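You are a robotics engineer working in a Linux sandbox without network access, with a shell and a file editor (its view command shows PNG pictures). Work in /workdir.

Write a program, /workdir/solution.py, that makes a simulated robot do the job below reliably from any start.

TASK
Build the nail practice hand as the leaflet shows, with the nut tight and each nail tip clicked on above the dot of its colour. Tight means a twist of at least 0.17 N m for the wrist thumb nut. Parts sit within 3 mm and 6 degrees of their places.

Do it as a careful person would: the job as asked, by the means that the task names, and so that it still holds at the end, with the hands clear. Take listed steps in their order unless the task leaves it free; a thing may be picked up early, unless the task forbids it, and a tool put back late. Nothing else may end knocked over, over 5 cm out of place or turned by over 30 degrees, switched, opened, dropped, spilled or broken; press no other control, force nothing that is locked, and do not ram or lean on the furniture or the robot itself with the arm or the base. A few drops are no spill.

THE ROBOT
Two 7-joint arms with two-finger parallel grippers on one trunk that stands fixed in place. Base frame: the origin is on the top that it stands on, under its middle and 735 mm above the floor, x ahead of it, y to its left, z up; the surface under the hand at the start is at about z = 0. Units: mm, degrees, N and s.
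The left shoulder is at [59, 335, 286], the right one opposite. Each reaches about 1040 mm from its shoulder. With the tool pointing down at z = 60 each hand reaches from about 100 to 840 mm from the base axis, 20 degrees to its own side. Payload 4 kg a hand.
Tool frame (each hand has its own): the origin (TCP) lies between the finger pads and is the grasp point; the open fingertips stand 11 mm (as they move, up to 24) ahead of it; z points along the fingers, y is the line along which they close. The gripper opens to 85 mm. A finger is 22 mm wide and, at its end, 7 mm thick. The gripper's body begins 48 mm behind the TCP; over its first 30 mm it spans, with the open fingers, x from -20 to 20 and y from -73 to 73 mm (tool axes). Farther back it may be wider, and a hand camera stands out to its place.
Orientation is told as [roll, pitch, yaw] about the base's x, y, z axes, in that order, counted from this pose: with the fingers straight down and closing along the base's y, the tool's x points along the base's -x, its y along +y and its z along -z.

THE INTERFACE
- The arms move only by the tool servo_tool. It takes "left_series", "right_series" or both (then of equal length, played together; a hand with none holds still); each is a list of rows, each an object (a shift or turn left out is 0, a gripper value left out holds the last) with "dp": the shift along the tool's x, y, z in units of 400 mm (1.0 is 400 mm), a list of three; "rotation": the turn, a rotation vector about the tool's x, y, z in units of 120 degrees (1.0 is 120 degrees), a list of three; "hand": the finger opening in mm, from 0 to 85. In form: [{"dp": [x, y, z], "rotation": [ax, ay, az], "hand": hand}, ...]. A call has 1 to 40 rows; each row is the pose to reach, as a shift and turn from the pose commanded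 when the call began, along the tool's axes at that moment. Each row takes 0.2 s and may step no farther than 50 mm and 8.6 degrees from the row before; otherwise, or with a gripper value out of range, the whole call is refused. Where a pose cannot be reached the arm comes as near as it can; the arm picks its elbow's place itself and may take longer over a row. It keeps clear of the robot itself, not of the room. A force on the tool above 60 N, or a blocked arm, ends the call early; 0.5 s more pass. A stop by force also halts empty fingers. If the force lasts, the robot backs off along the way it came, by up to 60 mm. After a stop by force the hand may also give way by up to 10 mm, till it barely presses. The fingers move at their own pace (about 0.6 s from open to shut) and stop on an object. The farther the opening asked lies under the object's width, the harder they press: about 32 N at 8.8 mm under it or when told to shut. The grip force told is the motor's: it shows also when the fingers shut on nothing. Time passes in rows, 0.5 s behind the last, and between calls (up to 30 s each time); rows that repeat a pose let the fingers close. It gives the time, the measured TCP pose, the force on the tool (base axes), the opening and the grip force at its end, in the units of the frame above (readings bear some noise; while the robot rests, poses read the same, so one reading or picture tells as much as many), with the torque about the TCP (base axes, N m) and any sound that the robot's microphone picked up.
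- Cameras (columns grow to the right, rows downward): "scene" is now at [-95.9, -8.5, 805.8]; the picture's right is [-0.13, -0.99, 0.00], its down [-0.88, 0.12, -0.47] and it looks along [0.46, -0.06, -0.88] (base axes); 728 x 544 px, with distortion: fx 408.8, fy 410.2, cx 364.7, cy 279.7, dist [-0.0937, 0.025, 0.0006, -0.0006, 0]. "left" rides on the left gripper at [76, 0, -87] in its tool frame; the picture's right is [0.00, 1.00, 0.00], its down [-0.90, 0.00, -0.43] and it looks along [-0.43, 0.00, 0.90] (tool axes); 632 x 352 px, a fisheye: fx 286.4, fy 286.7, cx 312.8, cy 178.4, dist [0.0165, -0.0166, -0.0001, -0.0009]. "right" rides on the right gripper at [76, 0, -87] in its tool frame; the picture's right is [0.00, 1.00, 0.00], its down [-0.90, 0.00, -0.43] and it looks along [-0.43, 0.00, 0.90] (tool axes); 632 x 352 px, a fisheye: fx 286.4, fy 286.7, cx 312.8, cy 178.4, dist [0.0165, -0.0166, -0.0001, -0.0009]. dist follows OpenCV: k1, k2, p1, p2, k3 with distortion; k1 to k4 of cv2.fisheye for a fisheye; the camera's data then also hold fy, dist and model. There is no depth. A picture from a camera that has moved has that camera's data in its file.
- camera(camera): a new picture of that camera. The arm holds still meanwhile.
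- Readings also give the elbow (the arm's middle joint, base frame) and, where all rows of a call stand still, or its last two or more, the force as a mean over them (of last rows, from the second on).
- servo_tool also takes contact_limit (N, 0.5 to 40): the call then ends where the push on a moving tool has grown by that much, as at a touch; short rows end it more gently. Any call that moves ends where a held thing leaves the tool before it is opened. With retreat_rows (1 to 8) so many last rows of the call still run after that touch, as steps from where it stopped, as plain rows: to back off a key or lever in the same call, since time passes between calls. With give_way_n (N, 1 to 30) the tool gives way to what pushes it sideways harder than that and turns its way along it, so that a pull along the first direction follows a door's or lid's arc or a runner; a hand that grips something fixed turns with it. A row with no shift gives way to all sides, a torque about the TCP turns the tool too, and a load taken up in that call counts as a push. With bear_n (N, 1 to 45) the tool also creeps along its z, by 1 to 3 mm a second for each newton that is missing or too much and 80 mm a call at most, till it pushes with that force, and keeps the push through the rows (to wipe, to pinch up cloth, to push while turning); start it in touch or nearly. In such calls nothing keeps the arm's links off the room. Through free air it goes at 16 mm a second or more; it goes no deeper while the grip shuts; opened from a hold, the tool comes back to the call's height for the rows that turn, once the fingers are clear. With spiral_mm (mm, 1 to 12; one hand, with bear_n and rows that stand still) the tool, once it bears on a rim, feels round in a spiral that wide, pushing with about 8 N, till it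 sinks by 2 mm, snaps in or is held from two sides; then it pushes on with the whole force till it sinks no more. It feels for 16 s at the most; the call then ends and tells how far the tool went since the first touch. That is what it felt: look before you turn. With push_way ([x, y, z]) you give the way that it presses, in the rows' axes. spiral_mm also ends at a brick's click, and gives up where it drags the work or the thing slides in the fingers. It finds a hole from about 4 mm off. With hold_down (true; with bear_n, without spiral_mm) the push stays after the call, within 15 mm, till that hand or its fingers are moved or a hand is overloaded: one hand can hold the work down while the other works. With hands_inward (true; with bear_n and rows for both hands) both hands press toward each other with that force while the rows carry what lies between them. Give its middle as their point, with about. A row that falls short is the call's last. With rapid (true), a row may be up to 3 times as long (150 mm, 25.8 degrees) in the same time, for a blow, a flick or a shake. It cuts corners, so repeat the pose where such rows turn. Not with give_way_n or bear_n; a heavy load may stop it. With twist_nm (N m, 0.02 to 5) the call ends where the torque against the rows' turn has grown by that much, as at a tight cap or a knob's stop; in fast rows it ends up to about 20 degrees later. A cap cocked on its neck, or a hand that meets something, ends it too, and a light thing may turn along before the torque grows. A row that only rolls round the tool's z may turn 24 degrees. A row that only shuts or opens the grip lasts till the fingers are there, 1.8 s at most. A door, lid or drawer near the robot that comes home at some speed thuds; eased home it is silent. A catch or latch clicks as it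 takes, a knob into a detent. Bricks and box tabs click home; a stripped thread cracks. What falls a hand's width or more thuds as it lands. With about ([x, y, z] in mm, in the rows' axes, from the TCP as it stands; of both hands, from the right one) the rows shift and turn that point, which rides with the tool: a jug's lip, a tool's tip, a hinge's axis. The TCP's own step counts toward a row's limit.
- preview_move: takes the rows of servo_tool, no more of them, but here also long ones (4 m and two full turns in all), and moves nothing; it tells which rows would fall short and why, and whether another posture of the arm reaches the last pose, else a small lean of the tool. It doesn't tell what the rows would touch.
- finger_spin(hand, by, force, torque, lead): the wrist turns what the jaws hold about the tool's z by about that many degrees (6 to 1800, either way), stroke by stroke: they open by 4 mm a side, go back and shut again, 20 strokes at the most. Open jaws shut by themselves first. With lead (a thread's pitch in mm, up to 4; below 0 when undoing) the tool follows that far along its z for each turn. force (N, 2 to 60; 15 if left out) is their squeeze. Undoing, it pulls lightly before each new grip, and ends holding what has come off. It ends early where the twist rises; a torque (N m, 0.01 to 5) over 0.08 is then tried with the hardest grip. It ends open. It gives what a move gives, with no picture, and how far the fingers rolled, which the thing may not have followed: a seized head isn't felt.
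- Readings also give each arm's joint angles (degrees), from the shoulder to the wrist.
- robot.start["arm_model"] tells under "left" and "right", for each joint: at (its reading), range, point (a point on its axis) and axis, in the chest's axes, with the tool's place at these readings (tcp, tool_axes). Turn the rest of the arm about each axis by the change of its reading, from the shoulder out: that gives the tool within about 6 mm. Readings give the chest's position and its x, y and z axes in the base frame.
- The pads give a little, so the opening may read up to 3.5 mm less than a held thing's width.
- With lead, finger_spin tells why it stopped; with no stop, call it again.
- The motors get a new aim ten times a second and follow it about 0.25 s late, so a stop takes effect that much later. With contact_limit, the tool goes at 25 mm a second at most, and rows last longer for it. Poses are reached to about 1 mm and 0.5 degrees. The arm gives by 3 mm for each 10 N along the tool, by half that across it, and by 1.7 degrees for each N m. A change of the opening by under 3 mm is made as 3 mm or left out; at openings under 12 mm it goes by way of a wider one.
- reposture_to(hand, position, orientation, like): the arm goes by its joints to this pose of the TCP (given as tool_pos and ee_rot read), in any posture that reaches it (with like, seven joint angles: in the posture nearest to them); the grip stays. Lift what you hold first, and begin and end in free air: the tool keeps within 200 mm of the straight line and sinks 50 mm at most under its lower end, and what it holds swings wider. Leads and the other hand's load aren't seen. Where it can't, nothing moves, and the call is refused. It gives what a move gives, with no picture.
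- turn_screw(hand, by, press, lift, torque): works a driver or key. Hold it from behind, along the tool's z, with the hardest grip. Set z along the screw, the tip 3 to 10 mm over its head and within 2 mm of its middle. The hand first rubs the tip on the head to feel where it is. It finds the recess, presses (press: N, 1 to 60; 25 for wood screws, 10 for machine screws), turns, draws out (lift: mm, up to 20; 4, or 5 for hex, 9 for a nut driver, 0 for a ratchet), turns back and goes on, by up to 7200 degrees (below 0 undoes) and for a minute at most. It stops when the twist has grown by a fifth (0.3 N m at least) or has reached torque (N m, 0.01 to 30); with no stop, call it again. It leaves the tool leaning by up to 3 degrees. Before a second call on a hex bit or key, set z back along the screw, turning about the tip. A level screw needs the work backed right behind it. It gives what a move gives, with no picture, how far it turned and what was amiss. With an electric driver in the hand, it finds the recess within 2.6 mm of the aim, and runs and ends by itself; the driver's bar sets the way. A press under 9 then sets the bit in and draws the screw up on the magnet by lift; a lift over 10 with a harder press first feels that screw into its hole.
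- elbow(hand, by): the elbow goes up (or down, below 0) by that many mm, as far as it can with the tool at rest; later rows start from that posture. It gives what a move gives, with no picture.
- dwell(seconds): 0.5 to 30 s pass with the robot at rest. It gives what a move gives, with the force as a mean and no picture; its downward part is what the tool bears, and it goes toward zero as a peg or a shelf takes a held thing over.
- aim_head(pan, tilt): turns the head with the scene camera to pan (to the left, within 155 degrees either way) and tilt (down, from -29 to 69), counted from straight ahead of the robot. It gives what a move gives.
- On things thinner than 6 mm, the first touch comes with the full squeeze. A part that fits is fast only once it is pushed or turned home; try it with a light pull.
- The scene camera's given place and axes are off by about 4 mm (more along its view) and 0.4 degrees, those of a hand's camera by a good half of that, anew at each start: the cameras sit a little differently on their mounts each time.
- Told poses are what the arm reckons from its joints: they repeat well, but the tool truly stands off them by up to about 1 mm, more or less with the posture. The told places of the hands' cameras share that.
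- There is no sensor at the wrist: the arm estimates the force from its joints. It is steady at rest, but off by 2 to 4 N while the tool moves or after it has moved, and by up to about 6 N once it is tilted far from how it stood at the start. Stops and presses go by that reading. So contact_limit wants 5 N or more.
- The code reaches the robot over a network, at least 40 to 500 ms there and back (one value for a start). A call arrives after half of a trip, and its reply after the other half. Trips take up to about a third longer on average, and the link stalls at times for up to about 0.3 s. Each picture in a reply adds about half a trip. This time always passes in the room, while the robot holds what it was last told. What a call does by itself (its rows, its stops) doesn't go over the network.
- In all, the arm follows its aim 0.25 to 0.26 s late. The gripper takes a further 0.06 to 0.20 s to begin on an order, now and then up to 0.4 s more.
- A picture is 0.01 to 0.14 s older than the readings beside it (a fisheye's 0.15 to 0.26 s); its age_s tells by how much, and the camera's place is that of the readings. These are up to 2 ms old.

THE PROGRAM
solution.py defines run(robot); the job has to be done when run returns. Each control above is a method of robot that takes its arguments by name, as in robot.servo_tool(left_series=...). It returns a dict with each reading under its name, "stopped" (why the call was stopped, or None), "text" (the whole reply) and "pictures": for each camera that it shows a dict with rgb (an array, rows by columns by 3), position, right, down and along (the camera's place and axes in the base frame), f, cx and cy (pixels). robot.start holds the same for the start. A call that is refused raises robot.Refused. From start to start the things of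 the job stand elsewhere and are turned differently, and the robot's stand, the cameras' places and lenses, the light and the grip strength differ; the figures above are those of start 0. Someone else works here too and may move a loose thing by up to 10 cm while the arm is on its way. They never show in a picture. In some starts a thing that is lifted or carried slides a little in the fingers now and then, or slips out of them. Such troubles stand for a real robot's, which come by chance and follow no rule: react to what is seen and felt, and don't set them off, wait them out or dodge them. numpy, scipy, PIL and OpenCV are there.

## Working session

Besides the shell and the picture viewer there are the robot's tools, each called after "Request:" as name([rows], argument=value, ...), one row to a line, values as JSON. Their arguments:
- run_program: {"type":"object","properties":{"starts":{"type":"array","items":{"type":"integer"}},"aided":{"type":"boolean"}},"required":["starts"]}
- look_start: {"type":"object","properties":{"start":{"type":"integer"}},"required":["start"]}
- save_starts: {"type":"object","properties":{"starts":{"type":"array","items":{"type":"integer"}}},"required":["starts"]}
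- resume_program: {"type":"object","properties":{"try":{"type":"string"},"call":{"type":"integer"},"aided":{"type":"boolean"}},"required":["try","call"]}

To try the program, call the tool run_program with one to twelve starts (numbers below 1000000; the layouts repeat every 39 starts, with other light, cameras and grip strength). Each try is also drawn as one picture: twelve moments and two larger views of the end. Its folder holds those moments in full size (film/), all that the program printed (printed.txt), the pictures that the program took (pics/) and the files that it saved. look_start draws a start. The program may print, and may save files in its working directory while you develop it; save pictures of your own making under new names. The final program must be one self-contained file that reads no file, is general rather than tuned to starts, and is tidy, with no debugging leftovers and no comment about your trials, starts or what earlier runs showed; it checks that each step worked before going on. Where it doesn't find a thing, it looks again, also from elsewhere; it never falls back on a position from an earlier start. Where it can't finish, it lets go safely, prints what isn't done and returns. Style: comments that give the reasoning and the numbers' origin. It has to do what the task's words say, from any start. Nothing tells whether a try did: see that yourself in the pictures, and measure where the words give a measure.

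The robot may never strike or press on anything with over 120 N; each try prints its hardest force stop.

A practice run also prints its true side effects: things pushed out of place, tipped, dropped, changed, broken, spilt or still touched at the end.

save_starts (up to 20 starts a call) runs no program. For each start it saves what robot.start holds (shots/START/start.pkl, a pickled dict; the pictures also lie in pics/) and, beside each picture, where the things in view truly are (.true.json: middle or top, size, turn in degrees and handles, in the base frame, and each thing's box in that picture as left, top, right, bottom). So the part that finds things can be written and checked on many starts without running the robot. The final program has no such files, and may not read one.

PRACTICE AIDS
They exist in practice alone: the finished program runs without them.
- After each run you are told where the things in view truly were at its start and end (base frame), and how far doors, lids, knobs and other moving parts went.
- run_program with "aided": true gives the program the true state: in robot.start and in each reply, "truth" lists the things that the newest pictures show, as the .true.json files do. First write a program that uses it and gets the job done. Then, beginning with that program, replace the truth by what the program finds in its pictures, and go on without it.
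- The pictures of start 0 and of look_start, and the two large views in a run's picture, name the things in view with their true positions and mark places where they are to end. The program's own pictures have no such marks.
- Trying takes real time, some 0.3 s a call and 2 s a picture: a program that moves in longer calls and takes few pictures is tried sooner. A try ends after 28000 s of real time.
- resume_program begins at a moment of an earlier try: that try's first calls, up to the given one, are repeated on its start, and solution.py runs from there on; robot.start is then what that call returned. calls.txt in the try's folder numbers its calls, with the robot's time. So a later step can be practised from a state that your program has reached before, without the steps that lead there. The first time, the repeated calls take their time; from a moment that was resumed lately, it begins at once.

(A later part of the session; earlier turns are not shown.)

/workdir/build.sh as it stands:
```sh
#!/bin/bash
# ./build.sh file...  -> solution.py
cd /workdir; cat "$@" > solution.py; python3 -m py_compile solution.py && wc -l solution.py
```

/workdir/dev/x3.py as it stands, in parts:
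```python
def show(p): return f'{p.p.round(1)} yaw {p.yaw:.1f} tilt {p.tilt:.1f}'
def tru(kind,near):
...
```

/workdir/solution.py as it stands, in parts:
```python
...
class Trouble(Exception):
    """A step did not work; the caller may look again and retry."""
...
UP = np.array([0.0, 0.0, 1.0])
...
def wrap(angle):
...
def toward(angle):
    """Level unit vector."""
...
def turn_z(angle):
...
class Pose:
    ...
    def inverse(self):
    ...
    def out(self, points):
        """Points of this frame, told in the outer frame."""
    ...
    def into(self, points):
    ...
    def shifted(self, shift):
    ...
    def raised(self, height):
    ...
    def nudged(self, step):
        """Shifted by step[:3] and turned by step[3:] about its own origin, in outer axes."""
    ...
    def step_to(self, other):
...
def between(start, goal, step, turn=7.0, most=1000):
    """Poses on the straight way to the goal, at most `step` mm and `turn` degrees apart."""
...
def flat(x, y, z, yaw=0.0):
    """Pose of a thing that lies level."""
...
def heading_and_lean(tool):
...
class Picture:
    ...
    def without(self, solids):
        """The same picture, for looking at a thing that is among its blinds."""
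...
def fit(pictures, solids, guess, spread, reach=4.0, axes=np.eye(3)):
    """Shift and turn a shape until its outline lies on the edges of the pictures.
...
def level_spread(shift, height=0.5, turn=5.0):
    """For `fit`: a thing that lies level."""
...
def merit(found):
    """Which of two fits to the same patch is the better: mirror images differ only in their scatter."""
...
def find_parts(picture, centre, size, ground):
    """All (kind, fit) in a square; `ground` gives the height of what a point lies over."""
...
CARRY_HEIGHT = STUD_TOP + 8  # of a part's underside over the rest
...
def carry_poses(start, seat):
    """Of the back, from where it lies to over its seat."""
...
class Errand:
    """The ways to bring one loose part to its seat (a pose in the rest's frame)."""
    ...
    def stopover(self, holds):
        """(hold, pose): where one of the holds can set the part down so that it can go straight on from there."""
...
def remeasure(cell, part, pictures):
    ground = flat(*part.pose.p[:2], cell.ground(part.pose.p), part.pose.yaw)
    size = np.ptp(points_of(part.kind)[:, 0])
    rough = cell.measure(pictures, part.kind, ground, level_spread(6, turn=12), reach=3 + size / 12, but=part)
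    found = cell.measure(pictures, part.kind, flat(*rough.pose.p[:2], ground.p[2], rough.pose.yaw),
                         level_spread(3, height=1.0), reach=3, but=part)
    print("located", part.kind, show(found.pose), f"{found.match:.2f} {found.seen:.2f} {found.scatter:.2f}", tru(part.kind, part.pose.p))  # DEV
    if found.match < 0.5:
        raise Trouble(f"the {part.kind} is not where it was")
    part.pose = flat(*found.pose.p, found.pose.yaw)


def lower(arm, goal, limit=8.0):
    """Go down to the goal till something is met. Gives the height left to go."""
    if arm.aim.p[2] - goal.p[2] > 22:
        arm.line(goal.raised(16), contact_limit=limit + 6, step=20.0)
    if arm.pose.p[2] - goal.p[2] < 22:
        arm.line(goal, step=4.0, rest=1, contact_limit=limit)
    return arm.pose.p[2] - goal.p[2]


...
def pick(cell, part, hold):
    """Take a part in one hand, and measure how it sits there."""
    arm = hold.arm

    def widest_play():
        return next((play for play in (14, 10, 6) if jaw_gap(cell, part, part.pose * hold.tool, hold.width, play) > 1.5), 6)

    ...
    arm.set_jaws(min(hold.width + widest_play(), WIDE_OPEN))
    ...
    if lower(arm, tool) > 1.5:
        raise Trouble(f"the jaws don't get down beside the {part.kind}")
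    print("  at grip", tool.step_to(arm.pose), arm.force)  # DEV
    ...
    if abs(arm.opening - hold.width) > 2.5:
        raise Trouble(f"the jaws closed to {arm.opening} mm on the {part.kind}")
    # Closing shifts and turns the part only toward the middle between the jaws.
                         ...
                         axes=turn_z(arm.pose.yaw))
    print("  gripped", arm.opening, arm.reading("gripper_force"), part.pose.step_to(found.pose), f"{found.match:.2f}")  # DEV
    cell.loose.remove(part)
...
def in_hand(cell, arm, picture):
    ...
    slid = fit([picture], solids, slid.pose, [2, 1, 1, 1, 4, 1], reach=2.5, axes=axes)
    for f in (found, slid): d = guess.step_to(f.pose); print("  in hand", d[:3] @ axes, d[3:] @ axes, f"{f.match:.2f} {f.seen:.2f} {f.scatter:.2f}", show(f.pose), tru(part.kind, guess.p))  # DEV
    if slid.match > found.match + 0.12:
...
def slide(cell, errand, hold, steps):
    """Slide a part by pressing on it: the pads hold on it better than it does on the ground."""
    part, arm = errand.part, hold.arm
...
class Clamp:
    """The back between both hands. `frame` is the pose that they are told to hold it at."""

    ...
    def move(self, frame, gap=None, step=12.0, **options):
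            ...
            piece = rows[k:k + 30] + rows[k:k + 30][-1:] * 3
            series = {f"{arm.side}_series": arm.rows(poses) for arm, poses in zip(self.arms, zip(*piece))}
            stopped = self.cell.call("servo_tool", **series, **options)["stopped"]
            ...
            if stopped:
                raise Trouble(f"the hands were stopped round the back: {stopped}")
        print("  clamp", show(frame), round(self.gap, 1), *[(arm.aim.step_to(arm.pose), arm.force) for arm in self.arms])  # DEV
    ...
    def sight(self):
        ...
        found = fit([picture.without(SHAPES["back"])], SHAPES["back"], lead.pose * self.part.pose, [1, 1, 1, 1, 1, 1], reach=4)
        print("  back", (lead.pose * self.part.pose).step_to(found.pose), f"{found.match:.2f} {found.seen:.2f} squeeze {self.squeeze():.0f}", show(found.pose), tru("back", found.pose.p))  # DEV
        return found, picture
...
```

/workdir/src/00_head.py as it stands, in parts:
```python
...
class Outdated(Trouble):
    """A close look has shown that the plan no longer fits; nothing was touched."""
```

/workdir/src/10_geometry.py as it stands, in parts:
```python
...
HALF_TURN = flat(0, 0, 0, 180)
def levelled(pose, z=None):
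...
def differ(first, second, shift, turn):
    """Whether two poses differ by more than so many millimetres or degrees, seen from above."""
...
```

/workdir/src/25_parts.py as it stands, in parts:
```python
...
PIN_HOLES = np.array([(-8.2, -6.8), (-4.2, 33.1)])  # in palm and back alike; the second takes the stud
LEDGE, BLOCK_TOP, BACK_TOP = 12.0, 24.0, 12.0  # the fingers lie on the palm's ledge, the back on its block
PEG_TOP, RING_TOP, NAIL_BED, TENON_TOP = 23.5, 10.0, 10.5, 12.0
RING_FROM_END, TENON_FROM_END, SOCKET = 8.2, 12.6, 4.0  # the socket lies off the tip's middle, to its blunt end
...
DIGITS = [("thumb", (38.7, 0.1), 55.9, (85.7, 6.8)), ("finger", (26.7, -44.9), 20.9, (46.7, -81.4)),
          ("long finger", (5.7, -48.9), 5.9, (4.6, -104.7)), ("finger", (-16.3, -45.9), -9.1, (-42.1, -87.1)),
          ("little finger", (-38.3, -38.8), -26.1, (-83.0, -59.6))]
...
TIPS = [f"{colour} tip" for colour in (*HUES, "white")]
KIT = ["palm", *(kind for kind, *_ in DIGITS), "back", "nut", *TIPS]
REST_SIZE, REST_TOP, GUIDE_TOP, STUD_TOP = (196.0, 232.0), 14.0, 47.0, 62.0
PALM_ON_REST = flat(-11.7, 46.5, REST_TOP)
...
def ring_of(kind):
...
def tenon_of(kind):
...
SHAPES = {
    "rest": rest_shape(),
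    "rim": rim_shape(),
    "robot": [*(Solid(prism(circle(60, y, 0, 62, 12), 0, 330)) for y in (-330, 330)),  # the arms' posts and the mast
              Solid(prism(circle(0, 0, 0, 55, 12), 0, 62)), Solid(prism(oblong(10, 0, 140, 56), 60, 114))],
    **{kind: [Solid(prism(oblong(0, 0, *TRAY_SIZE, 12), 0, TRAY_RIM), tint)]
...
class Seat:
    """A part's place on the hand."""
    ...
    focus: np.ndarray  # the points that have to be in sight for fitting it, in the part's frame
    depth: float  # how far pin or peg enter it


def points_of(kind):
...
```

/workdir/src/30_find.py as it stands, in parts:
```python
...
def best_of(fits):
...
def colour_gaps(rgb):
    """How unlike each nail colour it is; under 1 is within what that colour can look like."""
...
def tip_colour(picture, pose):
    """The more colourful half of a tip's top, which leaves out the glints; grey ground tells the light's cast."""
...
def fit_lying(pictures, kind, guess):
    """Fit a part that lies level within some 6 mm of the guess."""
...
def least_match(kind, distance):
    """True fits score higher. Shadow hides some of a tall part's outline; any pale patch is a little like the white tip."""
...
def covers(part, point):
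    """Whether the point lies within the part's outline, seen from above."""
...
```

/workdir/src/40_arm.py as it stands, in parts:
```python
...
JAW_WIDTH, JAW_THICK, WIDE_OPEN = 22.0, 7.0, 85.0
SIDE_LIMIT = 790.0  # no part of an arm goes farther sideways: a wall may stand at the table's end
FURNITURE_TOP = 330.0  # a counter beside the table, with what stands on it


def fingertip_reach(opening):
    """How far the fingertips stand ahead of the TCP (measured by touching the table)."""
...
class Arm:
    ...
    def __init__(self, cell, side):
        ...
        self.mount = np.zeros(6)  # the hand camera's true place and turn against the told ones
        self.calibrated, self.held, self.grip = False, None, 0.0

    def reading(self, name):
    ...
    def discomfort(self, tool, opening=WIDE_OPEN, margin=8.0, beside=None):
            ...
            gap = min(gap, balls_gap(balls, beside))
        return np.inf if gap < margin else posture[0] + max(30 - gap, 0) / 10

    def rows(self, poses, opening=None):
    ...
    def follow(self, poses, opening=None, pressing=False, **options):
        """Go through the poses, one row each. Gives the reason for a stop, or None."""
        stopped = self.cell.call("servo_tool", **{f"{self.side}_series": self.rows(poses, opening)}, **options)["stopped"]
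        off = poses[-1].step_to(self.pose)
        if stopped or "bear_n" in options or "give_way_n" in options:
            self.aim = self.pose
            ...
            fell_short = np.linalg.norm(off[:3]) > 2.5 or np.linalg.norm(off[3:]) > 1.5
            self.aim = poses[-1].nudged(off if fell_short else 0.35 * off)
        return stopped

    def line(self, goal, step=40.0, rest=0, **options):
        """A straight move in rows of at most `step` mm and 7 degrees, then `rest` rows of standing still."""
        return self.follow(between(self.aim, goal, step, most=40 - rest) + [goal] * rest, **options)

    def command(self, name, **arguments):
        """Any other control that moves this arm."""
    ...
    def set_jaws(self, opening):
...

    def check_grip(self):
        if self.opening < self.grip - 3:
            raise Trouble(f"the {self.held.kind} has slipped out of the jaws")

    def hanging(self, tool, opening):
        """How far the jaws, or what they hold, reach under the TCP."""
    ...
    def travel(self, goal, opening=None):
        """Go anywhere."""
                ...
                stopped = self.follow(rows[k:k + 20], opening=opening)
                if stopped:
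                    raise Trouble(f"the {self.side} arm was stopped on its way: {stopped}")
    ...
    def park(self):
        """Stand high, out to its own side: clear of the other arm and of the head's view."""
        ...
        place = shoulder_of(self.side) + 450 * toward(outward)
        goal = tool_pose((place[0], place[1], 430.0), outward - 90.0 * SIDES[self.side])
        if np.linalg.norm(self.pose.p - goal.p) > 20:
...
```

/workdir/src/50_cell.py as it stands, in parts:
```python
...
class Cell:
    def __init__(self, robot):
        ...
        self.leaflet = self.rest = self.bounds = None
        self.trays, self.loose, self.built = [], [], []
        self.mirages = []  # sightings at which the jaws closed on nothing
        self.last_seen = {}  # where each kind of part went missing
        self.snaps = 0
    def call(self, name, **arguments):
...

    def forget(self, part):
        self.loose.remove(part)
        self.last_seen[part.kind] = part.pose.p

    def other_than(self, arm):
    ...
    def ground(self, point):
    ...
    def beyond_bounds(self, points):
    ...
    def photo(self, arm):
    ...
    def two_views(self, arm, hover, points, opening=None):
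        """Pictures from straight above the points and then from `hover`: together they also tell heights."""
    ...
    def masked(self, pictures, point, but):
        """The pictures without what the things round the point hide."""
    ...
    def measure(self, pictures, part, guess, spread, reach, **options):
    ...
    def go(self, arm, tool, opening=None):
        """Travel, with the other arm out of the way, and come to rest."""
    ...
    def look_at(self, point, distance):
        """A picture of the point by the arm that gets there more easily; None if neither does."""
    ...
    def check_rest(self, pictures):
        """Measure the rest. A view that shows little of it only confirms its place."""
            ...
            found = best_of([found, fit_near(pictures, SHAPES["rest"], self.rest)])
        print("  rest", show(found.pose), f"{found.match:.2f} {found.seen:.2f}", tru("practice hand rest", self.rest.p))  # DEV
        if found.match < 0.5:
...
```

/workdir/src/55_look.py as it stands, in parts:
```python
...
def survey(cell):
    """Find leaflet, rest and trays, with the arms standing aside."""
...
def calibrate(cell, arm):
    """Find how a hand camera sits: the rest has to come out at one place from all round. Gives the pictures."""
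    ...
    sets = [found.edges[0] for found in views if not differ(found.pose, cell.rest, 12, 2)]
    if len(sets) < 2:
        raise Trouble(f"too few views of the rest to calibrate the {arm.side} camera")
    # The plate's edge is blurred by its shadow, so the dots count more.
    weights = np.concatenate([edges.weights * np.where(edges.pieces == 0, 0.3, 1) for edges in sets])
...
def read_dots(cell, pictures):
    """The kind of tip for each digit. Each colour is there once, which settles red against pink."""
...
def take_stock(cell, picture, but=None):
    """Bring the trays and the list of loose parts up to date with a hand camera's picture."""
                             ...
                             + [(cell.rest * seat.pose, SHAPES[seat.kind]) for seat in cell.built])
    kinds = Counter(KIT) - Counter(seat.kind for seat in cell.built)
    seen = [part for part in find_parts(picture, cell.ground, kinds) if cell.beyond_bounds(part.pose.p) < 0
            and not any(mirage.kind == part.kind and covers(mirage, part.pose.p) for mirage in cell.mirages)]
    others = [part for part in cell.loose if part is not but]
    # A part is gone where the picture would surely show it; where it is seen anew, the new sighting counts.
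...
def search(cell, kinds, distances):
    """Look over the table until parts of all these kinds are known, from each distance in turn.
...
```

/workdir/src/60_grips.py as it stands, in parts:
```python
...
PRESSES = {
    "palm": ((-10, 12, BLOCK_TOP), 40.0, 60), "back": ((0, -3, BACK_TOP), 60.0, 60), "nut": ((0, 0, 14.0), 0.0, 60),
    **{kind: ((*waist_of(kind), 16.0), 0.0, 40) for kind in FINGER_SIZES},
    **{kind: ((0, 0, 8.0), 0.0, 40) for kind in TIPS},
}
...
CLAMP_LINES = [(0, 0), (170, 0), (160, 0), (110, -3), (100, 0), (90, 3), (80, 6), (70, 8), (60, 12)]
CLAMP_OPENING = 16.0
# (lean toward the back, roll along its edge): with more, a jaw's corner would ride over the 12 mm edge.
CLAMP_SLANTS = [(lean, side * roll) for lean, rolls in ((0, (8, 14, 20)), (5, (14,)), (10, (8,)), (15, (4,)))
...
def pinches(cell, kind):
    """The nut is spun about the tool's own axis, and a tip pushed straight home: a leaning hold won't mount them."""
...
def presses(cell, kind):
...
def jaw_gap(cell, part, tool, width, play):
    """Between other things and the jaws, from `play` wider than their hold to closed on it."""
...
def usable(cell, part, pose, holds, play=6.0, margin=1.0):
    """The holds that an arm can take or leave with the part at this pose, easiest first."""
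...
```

```bash
cd /workdir; cp -r src tmp/src_bak_0200
cat > src/70_skills.py <<'E'


# --------------------------------------------------------------------------
# Handling the loose parts
# --------------------------------------------------------------------------
HOVER = 40.0  # over a hold: the pads clear the parts, and the camera still sees them large


def measure_lying(cell, part, pictures):
    """Measure a loose part from close by; what turns out to be something else is struck off the list."""
    guess = levelled(part.pose, cell.ground(part.pose.p))
    pictures = cell.masked(pictures, guess.p, part)
    found = fit_lying(pictures, part.kind, guess)
    if part.kind in TIPS and part.either_way:
        turned = fit_lying(pictures, part.kind, levelled(found.pose, guess.p[2]) * HALF_TURN)
        print(f"  ways {merit(found):.3f} {merit(turned):.3f}")  # DEV
        found = turned if merit(turned) > merit(found) + 0.02 else found
    print("  located", part.kind, show(found.pose), f"{found.match:.2f} {found.seen:.2f} {found.scatter:.2f}", tru(part.kind, part.pose.p))  # DEV
    if found.match < least_match(part.kind, 0) - 0.15:
        cell.forget(part, mirage=True)
        raise Outdated(f"the {part.kind} is not where it was")
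    part.pose, part.score = levelled(found.pose), found.match
    if part.kind in TIPS:
        gaps = colour_gaps(tip_colour(pictures[0], part.pose))
        likeliest = min((kind for kind in TIPS if kind in cell.wanted()), key=gaps.get)
        print("  colour", {k: round(float(v), 1) for k, v in gaps.items() if v < 2})  # DEV
        if gaps[likeliest] < gaps[part.kind] - 0.5:
            part.kind = likeliest
            raise Outdated(f"seen from close by, this is the {likeliest}")


def locate(cell, part, hold, opening):
    """Measure a loose part and what lies round it, and end hovering over the hold."""
    planned = part.pose
    pictures = cell.two_views(hold.arm, (planned * hold.tool).raised(HOVER), planned.out(points_of(part.kind)), opening)
    take_stock(cell, pictures[0], but=part)
    measure_lying(cell, part, pictures)
    if differ(planned, part.pose, 4, 8):
        raise Outdated(f"the {part.kind} lies otherwise than planned for")


def lower(arm, goal, limit=8.0):
    """Go down to the goal till something is met. Gives the height left to go."""
    if arm.aim.p[2] - goal.p[2] > 22:
        arm.line(goal.raised(16), contact_limit=limit + 6, step=20.0)
    if arm.pose.p[2] - goal.p[2] < 22:
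        arm.line(goal, step=4.0, rest=1, contact_limit=limit)
    return arm.pose.p[2] - goal.p[2]


def withdraw(arm, height=HOVER):
    arm.line(arm.pose.raised(height), rest=1, step=15.0)


def roomy_opening(cell, part, pose, hold):
    """As wide as the things round the part allow."""
    play = next((play for play in (14, 10) if jaw_gap(cell, part, pose * hold.tool, hold.width, play) > 1.5), 6)
    return min(hold.width + play, WIDE_OPEN)


def pick(cell, part, hold):
    """Take a part in one hand, and measure how it sits there."""
    arm = hold.arm
    locate(cell, part, hold, roomy_opening(cell, part, part.pose, hold))
    if not usable(cell, part, part.pose, [hold], margin=0.2):
        raise Outdated(f"there is no room for the jaws beside the {part.kind}")
    arm.set_jaws(roomy_opening(cell, part, part.pose, hold))
    tool = part.pose * hold.tool
    if lower(arm, tool) > 1.5:
        raise Trouble(f"the jaws don't get down beside the {part.kind}")
    print("  at grip", tool.step_to(arm.pose), arm.force)  # DEV
    arm.follow([arm.aim] * 3, opening=max(hold.width - 15, 0), pressing=True)  # 9 mm under it gives the full grip
    if abs(arm.opening - hold.width) > 2.5:
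        cell.forget(part, mirage=True)
        raise Trouble(f"the jaws closed to {arm.opening} mm on the {part.kind}")
    # Closing shifts and turns the part only toward the middle between the jaws.
    found = cell.measure([cell.photo(arm)], part, part.pose, [0.5, 2, 0.05, 0.05, 0.05, 4], 3, axes=turn_z(arm.pose.yaw))
    print("  gripped", arm.opening, arm.reading("gripper_force"), part.pose.step_to(found.pose), f"{found.match:.2f}")  # DEV
    cell.forget(part)
    arm.taken_from, arm.grip = part.pose, arm.opening
    arm.held, part.pose = part, arm.pose.inverse() * found.pose
    arm.line(arm.aim.raised(HOVER), step=12.0)


def in_hand(arm, picture):
    """Measure the held part anew: it may have slid along the pads, or swung between them. Gives the match."""
    part, solids = arm.held, SHAPES[arm.held.kind]
    picture, guess, axes = picture.without(solids), arm.pose * part.pose, turn_z(arm.pose.yaw)
    found = fit([picture], solids, guess, [0.4, 0.6, 0.2, 0.5, 1.0, 1.0], reach=2, axes=axes)
    slid = fit([picture], solids, guess, [5, 1, 2, 1, 8, 2], reach=8, axes=axes)
    slid = fit([picture], solids, slid.pose, [2, 1, 1, 1, 4, 1], reach=2.5, axes=axes)
    for f in (found, slid): d = guess.step_to(f.pose); print("  in hand", d[:3] @ axes, d[3:] @ axes, f"{f.match:.2f} {f.seen:.2f} {f.scatter:.2f}", show(f.pose), tru(part.kind, guess.p))  # DEV
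    if slid.match > found.match + 0.12:
        found = slid
    part.pose = arm.pose.inverse() * found.pose
    return found.match


def let_go(arm, play):
    """Take off any push, then open the jaws a little. Gives the part, with its pose in the base frame."""
    part, tool = arm.held, arm.pose
    if np.linalg.norm(arm.aim.p - tool.p) > 2:
        arm.line(tool, rest=1, pressing=True)
    arm.held, part.pose = None, tool * part.pose
    arm.follow([tool] * 3, opening=min(arm.grip + play, WIDE_OPEN), pressing=True)
    return part


def put_down(cell, arm, pose):
    cell.go(arm, pose.raised(HOVER) * arm.held.pose.inverse())
    in_hand(arm, cell.photo(arm))
    lower(arm, pose.raised(-1.5) * arm.held.pose.inverse(), limit=6.0)
    part = let_go(arm, 8.0)
    part.pose = levelled(part.pose, pose.p[2])
    cell.loose.append(part)
    withdraw(arm)


def slide(cell, part, hold, goal):
    """Slide a part by pressing on it: the pads hold on it better than it does on the ground."""
    arm = hold.arm
    locate(cell, part, hold, hold.width)
    start, top = part.pose, part.pose * hold.tool
    free = arm.force  # DEV
    if lower(arm, top.raised(3)) > 2:
        raise Trouble(f"the jaws meet something over the {part.kind}")
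    arm.line(top.raised(-3 if part.kind in TIPS else -4), step=2.0, rest=2, pressing=True)  # the arm gives: 5 to 12 N
    print("  pressed", top.step_to(arm.pose), arm.force - free)  # DEV
    pressed, goal = start.inverse() * arm.aim, levelled(goal, start.p[2])
    arm.follow([pose * pressed for pose in between(start, goal, 6.0, 3.5, most=38) + [goal] * 2], pressing=True)
    print("  slid", start.step_to(goal), arm.force - free)  # DEV
    part.pose, part.score = goal, 0.5  # it may have lagged, so any sighting counts more
    withdraw(arm)
    take_stock(cell, cell.photo(arm))


class Clamp:
    """The back between both hands. `frame` is the pose that they are told to hold it at."""

    def __init__(self, cell, part, holds):
        self.cell, self.part, self.holds, self.frame = cell, part, holds, part.pose
        self.arms = [hold.arm for hold in holds]
        middles = [hold.tool.out((0, 0, fingertip_reach(hold.width))) * (1, 1, 0) for hold in holds]
        inward = (middles[1] - middles[0]) / np.linalg.norm(middles[1] - middles[0])
        self.inward, self.gap = [inward, -inward], CLAMP_PLAY
        self.unloaded = None  # the force readings before the hands close in

    def tools(self, frame, gap):
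        return [frame * hold.tool.shifted(-gap * way) for hold, way in zip(self.holds, self.inward)]

    def move(self, frame, gap=None, step=12.0, **options):
        frames = between(self.frame, frame, step, 3.0)
        stages = list(zip(frames, np.linspace(self.gap, self.gap if gap is None else gap, len(frames) + 1)[1:]))
        for k in range(0, len(stages), 30):
            self.frame, self.gap = stages[k:k + 30][-1]
            rows = [self.tools(*stage) for stage in stages[k:k + 30]] + [self.tools(self.frame, self.gap)] * 3
            series = {f"{arm.side}_series": arm.rows(poses) for arm, poses in zip(self.arms, zip(*rows))}
            stopped = self.cell.call("servo_tool", **series, **options)["stopped"]
            for arm, tool in zip(self.arms, rows[-1]):
                arm.aim = arm.pose if stopped else tool
            if stopped:
                raise Trouble(f"the hands were stopped round the back: {stopped}")
        print("  clamp", show(frame), round(self.gap, 1), *[(arm.aim.step_to(arm.pose), arm.force) for arm in self.arms])  # DEV

    def squeeze(self):
        return np.mean([(unloaded - arm.force) @ (self.frame.R @ way)
                        for arm, unloaded, way in zip(self.arms, self.unloaded, self.inward)])

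    def take(self):
        (lead, mate), cell, part = self.arms, self.cell, self.part
        locate(cell, part, self.holds[0], CLAMP_OPENING)
        if not all(usable(cell, part, part.pose, [hold], play=0, margin=2.0) for hold in self.holds):
            raise Outdated("there is no room for the jaws beside the back")
        self.frame = part.pose.raised(HOVER)
        near, far = self.tools(self.frame, self.gap)
        lead.line(near)
        mate.travel(self.tools(self.frame.raised(25), 30.0)[1], CLAMP_OPENING)
        mate.line(far)
        self.move(part.pose.raised(14))
        self.move(part.pose, step=4.0, contact_limit=10)
        self.unloaded = [arm.force for arm in self.arms]
        for gap in (-3.0, -6.0, -8.0, -10.0):  # the arms give by about half a millimetre a newton
            self.move(self.frame, gap=gap)
            print("  squeeze", round(self.squeeze(), 1))  # DEV
            if self.squeeze() > 13:
                break
        found = cell.measure([cell.photo(lead)], part, part.pose, level_spread(2, height=0.05, turn=3), reach=4)
        print("  clamped", part.pose.step_to(found.pose), f"{found.match:.2f} {found.seen:.2f}")  # DEV
        if self.squeeze() < 6 or found.match < 0.45:
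            self.open()
            raise Trouble("the hands get no hold of the back")
        cell.forget(part)
        lead.held, lead.grip, part.pose = part, 0.0, lead.pose.inverse() * found.pose

    def carry(self, goal):
        """To over the goal, by way of the carrying height."""
        path = carry_poses(self.frame, goal)
        self.move(path[0])
        self.sight()
        self.move(path[-1])

    def sight(self):
        """(true pose of the back, picture)."""
        lead, solids = self.arms[0], SHAPES["back"]
        picture, guess = self.cell.photo(lead), lead.pose * self.part.pose
        found = fit([picture.without(solids)], solids, guess, [2, 2, 2, 2, 2, 2], reach=5)
        print("  back", guess.step_to(found.pose), f"{found.match:.2f} {found.seen:.2f} squeeze {self.squeeze():.0f}", show(found.pose), tru("back", found.pose.p))  # DEV
        if found.match < 0.4 or found.pose.tilt > 12:
            raise Trouble("the back has slipped between the hands")
        self.part.pose = lead.pose.inverse() * found.pose
        return found.pose, picture

    def open(self):
        self.arms[0].held = None
        self.move(self.frame, gap=CLAMP_PLAY)
        self.move(self.frame.raised(50))
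E
cat > src/75_mount.py <<'E'


# --------------------------------------------------------------------------
# Putting the parts on
# --------------------------------------------------------------------------
NUT_LEAD_IN = 6.5  # a nut that is only set on the stud stands this much over its seat
NUT_TWIST = 0.24  # N m: the 0.17 asked for, and room for the error of the wrist's estimate


def seats_for(tips):
    """All seats in the leaflet's order; `tips` are the kinds of tip from the thumb to the little finger."""
    holes, middle = np.c_[PIN_HOLES[::-1], (0, 0)], np.zeros((1, 3))
    palm = Seat("palm", PALM_ON_REST, None, holes, STUD_TOP - REST_TOP)
    fingers = [Seat(kind, PALM_ON_REST * flat(*peg, LEDGE, direction) * flat(*-ring_of(kind)), palm,
                    np.array([ring_of(kind), tenon_of(kind)]), PEG_TOP - LEDGE) for kind, peg, direction, _ in DIGITS]
    back = Seat("back", PALM_ON_REST.raised(BLOCK_TOP), None, holes, STUD_TOP - REST_TOP - BLOCK_TOP)
    nut = Seat("nut", back.pose * flat(*PIN_HOLES[1], BACK_TOP), back, middle, back.depth - BACK_TOP)
    nails = [Seat(tip, finger.pose * flat(0, tenon_of(finger.kind)[1] - SOCKET, NAIL_BED), finger, middle, 3.0)
             for tip, finger in zip(tips, fingers)]
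    # The jaws need room beside a finger, so those that have the least between their neighbours go first.
    return [palm, *(fingers[k] for k in (4, 1, 0, 3, 2)), back, nut, *nails]


def sight_seat(cell, arm, hover, seat):
    """(true pose of the seat, last picture). The hand ends at `hover`."""
    pictures = cell.two_views(arm, hover, (cell.rest * seat.pose).out(seat.focus))
    rest = cell.confirm_rest(pictures)
    target = rest * seat.pose
    if seat.base:  # on their pins and in their cradles the parts have about a millimetre of play
        base, anchor = rest * seat.base.pose, target.out(seat.focus[0])
        found = cell.measure(pictures, seat.base, base, level_spread(1.5, turn=2.0), reach=4)
        print("  base", seat.base.kind, base.step_to(found.pose), f"{found.match:.2f} {found.seen:.2f}", tru(seat.base.kind, base.p), show(found.pose))  # DEV
        if found.match < 0.35:
            raise Trouble(f"the {seat.base.kind} is not in its place")
        target = target.shifted(found.pose.out(base.into(anchor)) - anchor)
    return target, pictures[-1]


def aim_at(cell, arm, seat):
    """Hover over the seat, and find the tool pose that puts the held part there."""
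    target = cell.rest * seat.pose
    target, picture = sight_seat(cell, arm, levelled(target, CARRY_HEIGHT) * arm.held.pose.inverse(), seat)
    if in_hand(arm, picture) < 0.3:
        raise Trouble(f"the {seat.kind} has shifted in the jaws")
    return target * arm.held.pose.inverse()


def offsets_round(radius):
    """Sideways offsets to try in turn when a part misses its peg."""
    return [np.zeros(3)] + [radius * ring * toward(angle + 45 * ring) for ring in (1, 2) for angle in (0, 180, 90, 270)]


def set_on(cell, arm, seat):
    """Lower the held part onto its pins, peg or stud, and let go."""
    proud = NUT_LEAD_IN + 1 if seat.kind == "nut" else 0.0
    for offset in [np.zeros(3)] + offsets_round(1.1):
        tool = aim_at(cell, arm, seat).shifted(offset)
        arm.line(tool.raised(seat.depth + 4), rest=1)
        free = arm.force  # DEV
        short = lower(arm, tool.raised(proud - 2.5)) - 2.5
        print("  down", round(short, 1), tool.step_to(arm.pose), arm.force - free, arm.reading("ft_torque"))  # DEV
        if short < 1.8:
            let_go(arm, 7.0)
            return withdraw(arm)
        arm.line(arm.aim.raised(seat.depth + 6))
    raise Trouble(f"the {seat.kind} doesn't go on")


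def set_on_back(cell, part, holds, seat):
    """Carry the back with both hands, and steer it down over the stud and the guide pin by sight."""
    clamp = Clamp(cell, part, holds)
    hover = carry_poses(part.pose, cell.rest * seat.pose)[-1] * holds[0].tool
    target = sight_seat(cell, holds[0].arm, hover, seat)[0]  # first, for the back will hide the pins
    clamp.take()
    start = clamp.frame

    def steer(height, offset):
        """Gives how much higher the back ends than it should."""
        clamp.move(levelled(target.shifted(offset), height) * clamp.sight()[0].inverse() * clamp.frame, step=3.0)
        return clamp.sight()[0].p[2] - height

    try:
        clamp.carry(target)
        cell.confirm_rest([clamp.sight()[1]])
        for offset in offsets_round(1.3)[:5]:
            steer(CARRY_HEIGHT - 4, offset)
            # The jaws end level with the back's underside, so it drops the last 4 mm onto the palm.
            if all(steer(height, offset) < 3.5 for height in (STUD_TOP - 7, GUIDE_TOP - 5)):
                return clamp.open()
            clamp.move(clamp.frame.raised(CARRY_HEIGHT - clamp.frame.p[2]), step=6.0)
        raise Trouble("the back doesn't go onto its pins")
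    except Trouble:
        for pose in carry_poses(clamp.frame, start)[::len(carry_poses(clamp.frame, start)) - 1] + [start.raised(3)]:
            clamp.move(pose)
        clamp.open()
        raise


def push(cell, arm, unloaded, force):
    """Push straight down till the force is reached or a snap is heard."""
    snaps = cell.snaps
    for _ in range(8):
        missing = force - (arm.force - unloaded)[2]
        if cell.snaps > snaps or missing < 2:
            break
        arm.line(arm.aim.raised(-np.clip(missing / 3.3, 1.5, 4)), step=1.5, rest=2, pressing=True)  # 3.3 N a mm at most
        print("  push", arm.pose.p, arm.force - unloaded, cell.snaps - snaps)  # DEV


def set_on_tip(cell, arm, seat):
    """Find the tenon with the tip's socket, push the tip home and let go."""
    snaps, along = cell.snaps, (cell.rest * seat.pose).R[:, 1]

    def try_at(tool, deeper_than):
        """Touch lightly, and push on if the tip sinks so deep. Gives how high it stood at the touch."""
        arm.line(arm.pose.raised(max(tool.p[2] + 7 - arm.pose.p[2], 0)))
        arm.line(tool.raised(7), rest=2)
        unloaded = arm.force
        arm.line(tool.raised(-1.5), step=2.0, rest=2, pressing=True)
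        height = arm.pose.p[2] - tool.p[2]
        print("  touch", tool.step_to(arm.pose), arm.force - unloaded, cell.snaps - snaps)  # DEV
        if height < deeper_than and cell.snaps == snaps:
            push(cell, arm, unloaded, 22.0)
        return height

    try_at(aim_at(cell, arm, seat), 2.2)  # on top of the tenon it stands about 2.5 mm high, over it 1 mm
    if cell.snaps == snaps:
        # Heights are good to a millimetre only, but their differences to much less: so feel the tenon's top first.
        withdraw(arm, 10)
        tool = aim_at(cell, arm, seat)
        deep = try_at(tool.shifted(3.5 * along), -np.inf) - 0.9
        if not any(try_at(tool.shifted(offset), deep) < deep or cell.snaps > snaps for offset in offsets_round(1.2)):
            arm.held.pose, arm.taken_from = arm.held.pose * HALF_TURN, arm.taken_from * HALF_TURN
            arm.held.either_way = False
            raise Trouble(f"the {seat.kind} finds no tenon, and may be the wrong way round")
    seat.fast = cell.snaps > snaps
    let_go(arm, 7.0)
    withdraw(arm)


def sits(cell, seat, pictures):
    """The part's true pose if it is seen at its seat, else None."""
    pose = cell.confirm_rest(pictures) * seat.pose
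    heights = (0, NUT_LEAD_IN) if seat.kind == "nut" else (0, 5) if seat.kind == "back" else (0,)
    found = best_of(cell.measure(pictures, seat, pose.raised(height), level_spread(2, 1.5, 3), reach=3) for height in heights)
    print("  sits", seat.kind, pose.step_to(found.pose), f"{found.match:.2f} {found.seen:.2f}", tru(seat.kind, found.pose.p), "wanted", show(pose))  # DEV
    return found.pose if found.match > 0.42 and not differ(found.pose, pose, 3, 6) else None


def approach_seated(cell, seat, holds):
    """Hover over a part that is on its seat, with the easiest of the holds. Gives (arm, tool pose of that hold)."""
    pose = cell.rest * seat.pose
    holds = usable(cell, seat, pose, holds, margin=0.5)
    if not holds:
        raise Trouble(f"no arm gets at the {seat.kind} on the hand")
    hold = holds[0]
    opening = hold.width if hold.width in (0, PRESSES[seat.kind][1]) else hold.width + 10
    pose = sits(cell, seat, cell.two_views(hold.arm, (pose * hold.tool).raised(HOVER), pose.out(seat.focus), opening))
    if pose is None:
        raise Trouble(f"the {seat.kind} is not on its seat")
    return hold.arm, levelled(pose) * hold.tool


def tighten(cell, seat):
    """Spin the nut down its 6 turns of thread, 1 mm each, till the twist is reached."""
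    arm, tool = approach_seated(cell, seat, [hold for hold in pinches(cell, "nut") if hold.mounts])
    if lower(arm, tool) > 1.5:
        raise Trouble("the jaws don't get down beside the nut")
    for _ in range(6):
        reply = arm.command("finger_spin", by=1800, force=20, torque=NUT_TWIST, lead=1.0)
        print("  spin", arm.pose.p, arm.force, tool.p)  # DEV
        if reply["stopped"]:
            break
    arm.set_jaws(max(arm.opening, 32))
    withdraw(arm)
    pose = sits(cell, seat, [cell.photo(arm)])
    if "torque asked for" not in (reply["stopped"] or "") or pose is None or pose.p[2] > seat.pose.p[2] + 3:
        raise Trouble(f"the nut is not tight: {reply['stopped']}")


def press_home(cell, seat):
    """Press a tip that has not clicked in the jaws; a push fit takes 45 N at the most."""
    arm, tool = approach_seated(cell, seat, presses(cell, seat.kind))
    lower(arm, tool.raised(4))
    snaps = cell.snaps
    push(cell, arm, arm.force, 46.0)
    arm.line(tool.raised(HOVER), step=10.0, rest=1)
    if cell.snaps == snaps:
        raise Trouble(f"the {seat.kind} doesn't click on")
E
cat > src/80_job.py <<'E'


# --------------------------------------------------------------------------
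# The job
# --------------------------------------------------------------------------
MOST_TROUBLES, MOST_ROUNDS = 7, 25  # for one part


def prepare(cell):
    """Find the large things, calibrate the hands' cameras on the rest, and read its dots."""
    for arm in cell.arms:  # nothing is known of the table yet, so go straight up first
        arm.line(arm.pose.raised(max(PARK_HEIGHT - arm.pose.p[2], 0)))
    for attempts_left in (3, 2, 1, 0):
        try:
            survey(cell)
            cell.seats = seats_for(read_dots(cell, [picture for arm in cell.arms for picture in calibrate(cell, arm)]))
            return
        except Trouble as trouble:
            if not attempts_left:
                raise
            print(f"Looking again: {trouble}.")


def next_move(cell, seat):
    """The next thing to do toward filling this seat."""
    if not cell.stock_taken:  # all parts have to be known, for the jaws must keep clear of them
        for tray in cell.trays:
            picture = cell.look_at(tray.pose.p, 270)
            if picture:
                take_stock(cell, picture)
        search(cell, KIT, (250,))
        cell.stock_taken = True
    search(cell, [seat.kind], (250, 180))
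    parts = sorted((part for part in cell.loose if part.kind == seat.kind), key=lambda part: -part.score)
    if not parts:
        cell.mirages.clear()
        raise Trouble(f"the {seat.kind} is not to be found")
    errands = [Errand(cell, part, seat.pose) for part in parts[:cell.wanted()[seat.kind]]]
    for margin in (2.0, 1.0, 0.3):
        moves = [move for errand in errands if (move := errand.next_move(margin))]
        if moves:
            return min(moves, key=lambda move: move.how != "mount")
    # Other parts may be in the way: take the nearest one elsewhere.
    place = parts[0].pose.p
    for other in sorted(cell.loose, key=lambda part: np.linalg.norm(part.pose.p - place))[1:5]:
        its_seat = next(each for each in cell.seats if each.kind == other.kind)
        if np.linalg.norm(other.pose.p - place) < 280 and (move := Errand(cell, other, its_seat.pose).stopover(1.0, place)):
            return move
    cell.forget(parts[0])
    raise Trouble(f"no arm gets hold of the {seat.kind}")


def carry_out(cell, move, seat):
    part, hold = move.part, move.holds[0]
    print(f"-- {move.how} {part.kind}", [(h.arm.side, np.round(heading_and_lean(part.pose * h.tool)).tolist()) for h in move.holds], move.goal and show(move.goal), len(REC.log))  # DEV
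    if move.how == "slide":
        return slide(cell, part, hold, move.goal)
    if part.kind == "back":
        set_on_back(cell, part, move.holds, seat)
    else:
        pick(cell, part, hold)
        if move.how == "carry":
            return put_down(cell, hold.arm, move.goal)
        (set_on_tip if part.kind in TIPS else set_on)(cell, hold.arm, seat)
    cell.built.append(seat)
    if sits(cell, seat, [cell.photo(hold.arm)]) is None:
        raise Trouble(f"the {seat.kind} is not seen on its seat")


def free_hands(cell):
    """Put back what is held, and lift the hands clear."""
    for arm in cell.arms:
        if arm.held:
            put_down(cell, arm, arm.taken_from)
        elif arm.pose.p[2] - arm.hanging(arm.pose, arm.opening) < CARRY_HEIGHT:
            if arm.reading("gripper_force") > 5:
                arm.set_jaws(min(arm.opening + 8, WIDE_OPEN))
            withdraw(arm, 50)


def inspect(cell, seat):
    """Whether the part is on its seat, seen from close by with empty hands."""
    picture = cell.look_at((cell.rest * seat.pose).p, 160)
    return picture is not None and sits(cell, seat, [picture]) is not None


def recover(cell, seat):
    """After a trouble: empty the hands, find the rest again, and see whether the part is on or not."""
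    free_hands(cell)
    survey(cell)
    picture = cell.look_at(cell.rest.p + REST_TOP * UP, 230)
    if picture:
        cell.check_rest([picture])
    if seat in cell.built:
        cell.built.remove(seat)
    if inspect(cell, seat):
        cell.built.append(seat)
    else:
        seat.fast = False


def install(cell, seat):
    """Fetch a part, put it on and fasten it, however many tries that takes within reason."""
    troubles, upset = 0, False
    for arm in cell.arms:
        arm.setbacks.clear()
    for _ in range(MOST_ROUNDS):
        try:
            if upset:
                recover(cell, seat)
                upset = False
            if seat not in cell.built:
                carry_out(cell, next_move(cell, seat), seat)
            if seat in cell.built:
                if not seat.fast and seat.kind in ("nut", *TIPS):
                    (tighten if seat.kind == "nut" else press_home)(cell, seat)
                seat.fast = True
                return
        except Outdated as news:
            print(f"Planning anew: {news}.")
        except Trouble as trouble:
            print(f"Trying again: {trouble}.")
            for arm in cell.arms:
                arm.setbacks.append(arm.aim.R)
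            troubles, upset = troubles + 1, True
            if troubles == MOST_TROUBLES:
                break
    raise Trouble(f"the {seat.kind} could not be put on")


def stand_clear(cell):
    """Whatever has happened, set down what is still held and move the arms away."""
    for arm in cell.arms:
        try:
            free_hands(cell)
        except Trouble:
            if arm.held:
                lower(arm, arm.pose.raised(-150))
                let_go(arm, 8.0)
                withdraw(arm, 80)
    for arm in cell.arms:
        try:
            arm.park()
        except Trouble as trouble:
            print(f"The {arm.side} arm stays where it is: {trouble}.")


def run(robot):
    cell = Cell(robot)
    try:
        prepare(cell)
        for seat in cell.seats:
            print("==", seat.kind, len(REC.log))  # DEV
            try:
                install(cell, seat)
            except Trouble as trouble:
                if seat.kind not in TIPS:  # each step needs those before it; only the tips don't
                    raise
                print(f"Going on without it: {trouble}.")
                free_hands(cell)
    except Trouble as trouble:
        print(f"Stopping: {trouble}.")
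    stand_clear(cell)
    left = [seat.kind for seat in cell.seats if not seat.fast] if cell.seats else KIT
    print(f"Not done: {', '.join(left)}." if left else "The hand is built, its nut tight and all tips clicked on.")
E
python3 - <<'E'
import re
def sub(f,a,b,n=1):
    s=open(f).read(); assert s.count(a)>=1,(f,a); open(f,'w').write(s.replace(a,b) if n==0 else s.replace(a,b,n))
f='/workdir/src/25_parts.py'
sub(f,'''    depth: float  # how far pin or peg enter it
''','''    depth: float  # how far pin or peg enter it
    fast: bool = False  # the part is on, and tight or clicked if it has to be
''')
f='/workdir/src/40_arm.py'
sub(f,'''        self.calibrated, self.held, self.grip = False, None, 0.0
''','''        self.held, self.grip, self.taken_from = None, 0.0, None
        self.setbacks = []  # tool axes with which something has gone wrong, so that a retry prefers others
''')
sub(f,'''        return np.inf if gap < margin else posture[0] + max(30 - gap, 0) / 10
''','''        if gap < margin:
            return np.inf
        return posture[0] + max(30 - gap, 0) / 10 + 6 * sum(np.abs(tool.R - axes).max() < 0.1 for axes in self.setbacks)
''')
sub(f,'''            self.aim = poses[-1].nudged(off if fell_short else 0.35 * off)
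        return stopped
''','''            self.aim = poses[-1].nudged(off if fell_short else 0.35 * off)
        if self.held and (self.opening < self.grip - 3 or "left the tool" in (stopped or "")):
            kind, self.held = self.held.kind, None
            self.cell.last_seen[kind] = self.pose.p
            raise Trouble(f"the {kind} has slipped out of the jaws")
        return stopped
''')
sub(f,'''    def check_grip(self):
        if self.opening < self.grip - 3:
            raise Trouble(f"the {self.held.kind} has slipped out of the jaws")

''','')
sub(f,'''        if stopped or "bear_n" in options or "give_way_n" in options:''','''        if stopped:''')
sub(f,'(place[0], place[1], 430.0)','(place[0], place[1], PARK_HEIGHT)')
sub(f,'''FURNITURE_TOP = 330.0  # a counter beside the table, with what stands on it
''','''FURNITURE_TOP = 330.0  # a counter beside the table, with what stands on it
PARK_HEIGHT = 430.0
''')
f='/workdir/src/50_cell.py'
sub(f,'''        self.trays, self.loose, self.built = [], [], []
        self.mirages = []  # sightings at which the jaws closed on nothing
''','''        self.trays, self.loose, self.stock_taken = [], [], False
        self.seats, self.built = [], []
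        self.mirages = []  # sightings that a close look or the jaws have not borne out
''')
sub(f,'''    def forget(self, part):
        self.loose.remove(part)
        self.last_seen[part.kind] = part.pose.p
''','''    def forget(self, part, mirage=False):
        self.loose.remove(part)
        self.last_seen[part.kind] = part.pose.p
        self.mirages += [part] * mirage

    def wanted(self):
        """How many parts of each kind are still to go on."""
        return Counter(KIT) - Counter(seat.kind for seat in self.built)
''')
s=open(f).read()
s+='''
    def confirm_rest(self, pictures):
        """The rest's pose as these pictures have it, provided that the plans made for it still hold."""
        before, found = self.rest, self.check_rest(pictures)
        if differ(self.rest, before, 12, 5):
            raise Trouble("the rest has been moved")
        return found.pose
'''
open(f,'w').write(s)
f='/workdir/src/55_look.py'
sub(f,'''    kinds = Counter(KIT) - Counter(seat.kind for seat in cell.built)
    seen = [part for part in find_parts(picture, cell.ground, kinds) if cell.beyond_bounds(part.pose.p) < 0
            and not any(mirage.kind == part.kind and covers(mirage, part.pose.p) for mirage in cell.mirages)]
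''','''    seen = [part for part in find_parts(picture, cell.ground, cell.wanted()) if cell.beyond_bounds(part.pose.p) < 0
            and sum(mirage.kind == part.kind and not differ(mirage.pose, part.pose, 5, 180) for mirage in cell.mirages) < 2]
''')
sub(f,'''    if len(sets) < 2:
        raise Trouble(f"too few views of the rest to calibrate the {arm.side} camera")
''','''    if len(views) < 2:  # out of this arm's reach, which then has little use for its camera
        return []
    if len(sets) < 2:
        raise Trouble("the rest has been moved")
''')
f='/workdir/src/60_grips.py'
sub(f,'CLAMP_OPENING = 16.0\n','CLAMP_OPENING, CLAMP_PLAY = 16.0, 7.0\n')
E
head -5 dev/x3.py > dev/helpers.py
./build.sh src/[0-8]*.py dev/helpers.py dev/wrap.py; python3 -m pyflakes solution.py 2>&1 | head
```

```text
2275 solution.py
python3.13: No module named pyflakes
```

```bash
cd /workdir; cat > dev/ed.py <<'E'
def sub(f,a,b):
    f='/workdir/src/'+f; s=open(f).read(); assert s.count(a)==1,(f,s.count(a),a); open(f,'w').write(s.replace(a,b))
E
cat > dev/_a.py <<'E'
from ed import sub
sub('75_mount.py','''        for pose in carry_poses(clamp.frame, start)[::len(carry_poses(clamp.frame, start)) - 1] + [start.raised(3)]:
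            clamp.move(pose)
        clamp.open()
        raise
''','''        clamp.put_back(start)
        raise
''')
sub('70_skills.py','''    def open(self):''','''    def put_back(self, place):
        path = carry_poses(self.frame, place)
        try:
            for pose in (path[0], path[-1], place.raised(3)):
                self.move(pose)
        finally:
            self.open()

    def open(self):''')
sub('75_mount.py','''def approach_seated(cell, seat, holds):''','''def approach_seated(cell, seat, holds, opening):''')
sub('75_mount.py','''    opening = hold.width if hold.width in (0, PRESSES[seat.kind][1]) else hold.width + 10
''','')
sub('75_mount.py','''if hold.mounts])
    if lower''','''if hold.mounts], 35.0)
    if lower''')
sub('75_mount.py','presses(cell, seat.kind))','presses(cell, seat.kind), 0.0)')
sub('75_mount.py','''    for _ in range(8):
        missing''','''    for _ in range(14):
        missing''')
sub('80_job.py','''def free_hands(cell):
    """Put back what is held, and lift the hands clear."""
    for arm in cell.arms:
        if arm.held:
            put_down(cell, arm, arm.taken_from)
        elif arm.pose.p[2] - arm.hanging(arm.pose, arm.opening) < CARRY_HEIGHT:
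            if arm.reading("gripper_force") > 5:
                arm.set_jaws(min(arm.opening + 8, WIDE_OPEN))
            withdraw(arm, 50)
''','''def free_hands(cell):
    """Put back what is held, or else set it down on the spot, and lift the hands clear."""
    for arm in cell.arms:
        if arm.held:
            try:
                put_down(cell, arm, arm.taken_from)
            except Trouble as trouble:
                print(f"Letting go here: {trouble}.")
        if arm.held:
            lower(arm, arm.pose.raised(-150))
            cell.last_seen[arm.held.kind] = let_go(arm, 8.0).pose.p
        if arm.pose.p[2] - arm.hanging(arm.pose, arm.opening) < CARRY_HEIGHT:
            if arm.reading("gripper_force") > 5:
                arm.set_jaws(min(arm.opening + 8, WIDE_OPEN))
            withdraw(arm, 50)
''')
sub('80_job.py','''    """Whatever has happened, set down what is still held and move the arms away."""
    for arm in cell.arms:
        try:
            free_hands(cell)
        except Trouble:
            if arm.held:
                lower(arm, arm.pose.raised(-150))
                let_go(arm, 8.0)
                withdraw(arm, 80)
    for arm in cell.arms:
        try:
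            arm.park()
        except Trouble as trouble:
            print(f"The {arm.side} arm stays where it is: {trouble}.")
''','''    try:
        free_hands(cell)
        for arm in cell.arms:
            arm.park()
    except Trouble as trouble:
        print(f"The arms stay where they are: {trouble}.")
''')
E
python3 dev/_a.py; cat > mk.sh <<'E'
#!/bin/bash
cd /workdir; ./build.sh src/[0-8]*.py dev/helpers.py dev/wrap.py
E
chmod +x mk.sh; ./mk.sh
cat > dev/undef.py <<'E'
"""Crude check: names used but never defined, and top-level names never used."""
import ast,builtins,sys,collections
t=ast.parse(open(sys.argv[1] if len(sys.argv)>1 else '/workdir/solution.py').read())
D=set(dir(builtins));U=collections.Counter();A=collections.Counter();top=set();meth=set()
for n in ast.walk(t):
    if isinstance(n,ast.Name):
        if isinstance(n.ctx,ast.Load): U[n.id]+=1
        else: D.add(n.id)
    elif isinstance(n,(ast.FunctionDef,ast.ClassDef)): D.add(n.name)
    elif isinstance(n,ast.arg): D.add(n.arg)
    elif isinstance(n,ast.alias): D.add((n.asname or n.name).split('.')[0]);top.add((n.asname or n.name).split('.')[0])
    elif isinstance(n,ast.ExceptHandler) and n.name: D.add(n.name)
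    elif isinstance(n,ast.Attribute) and isinstance(n.ctx,ast.Load): A[n.attr]+=1
    if isinstance(n,ast.ClassDef): meth|={m.name for m in n.body if isinstance(m,ast.FunctionDef) and m.name[:2]!='__'}
for n in t.body:
    if isinstance(n,(ast.FunctionDef,ast.ClassDef)): top.add(n.name)
    if isinstance(n,ast.Assign): top|={m.id for g in n.targets for m in ast.walk(g) if isinstance(m,ast.Name)}
print('undefined',set(U)-D);print('unused',top-set(U),{m for m in meth if not A[m]})
E
python3 dev/undef.py
```

```text
2278 solution.py
undefined set()
unused {'tpose'} set()
```

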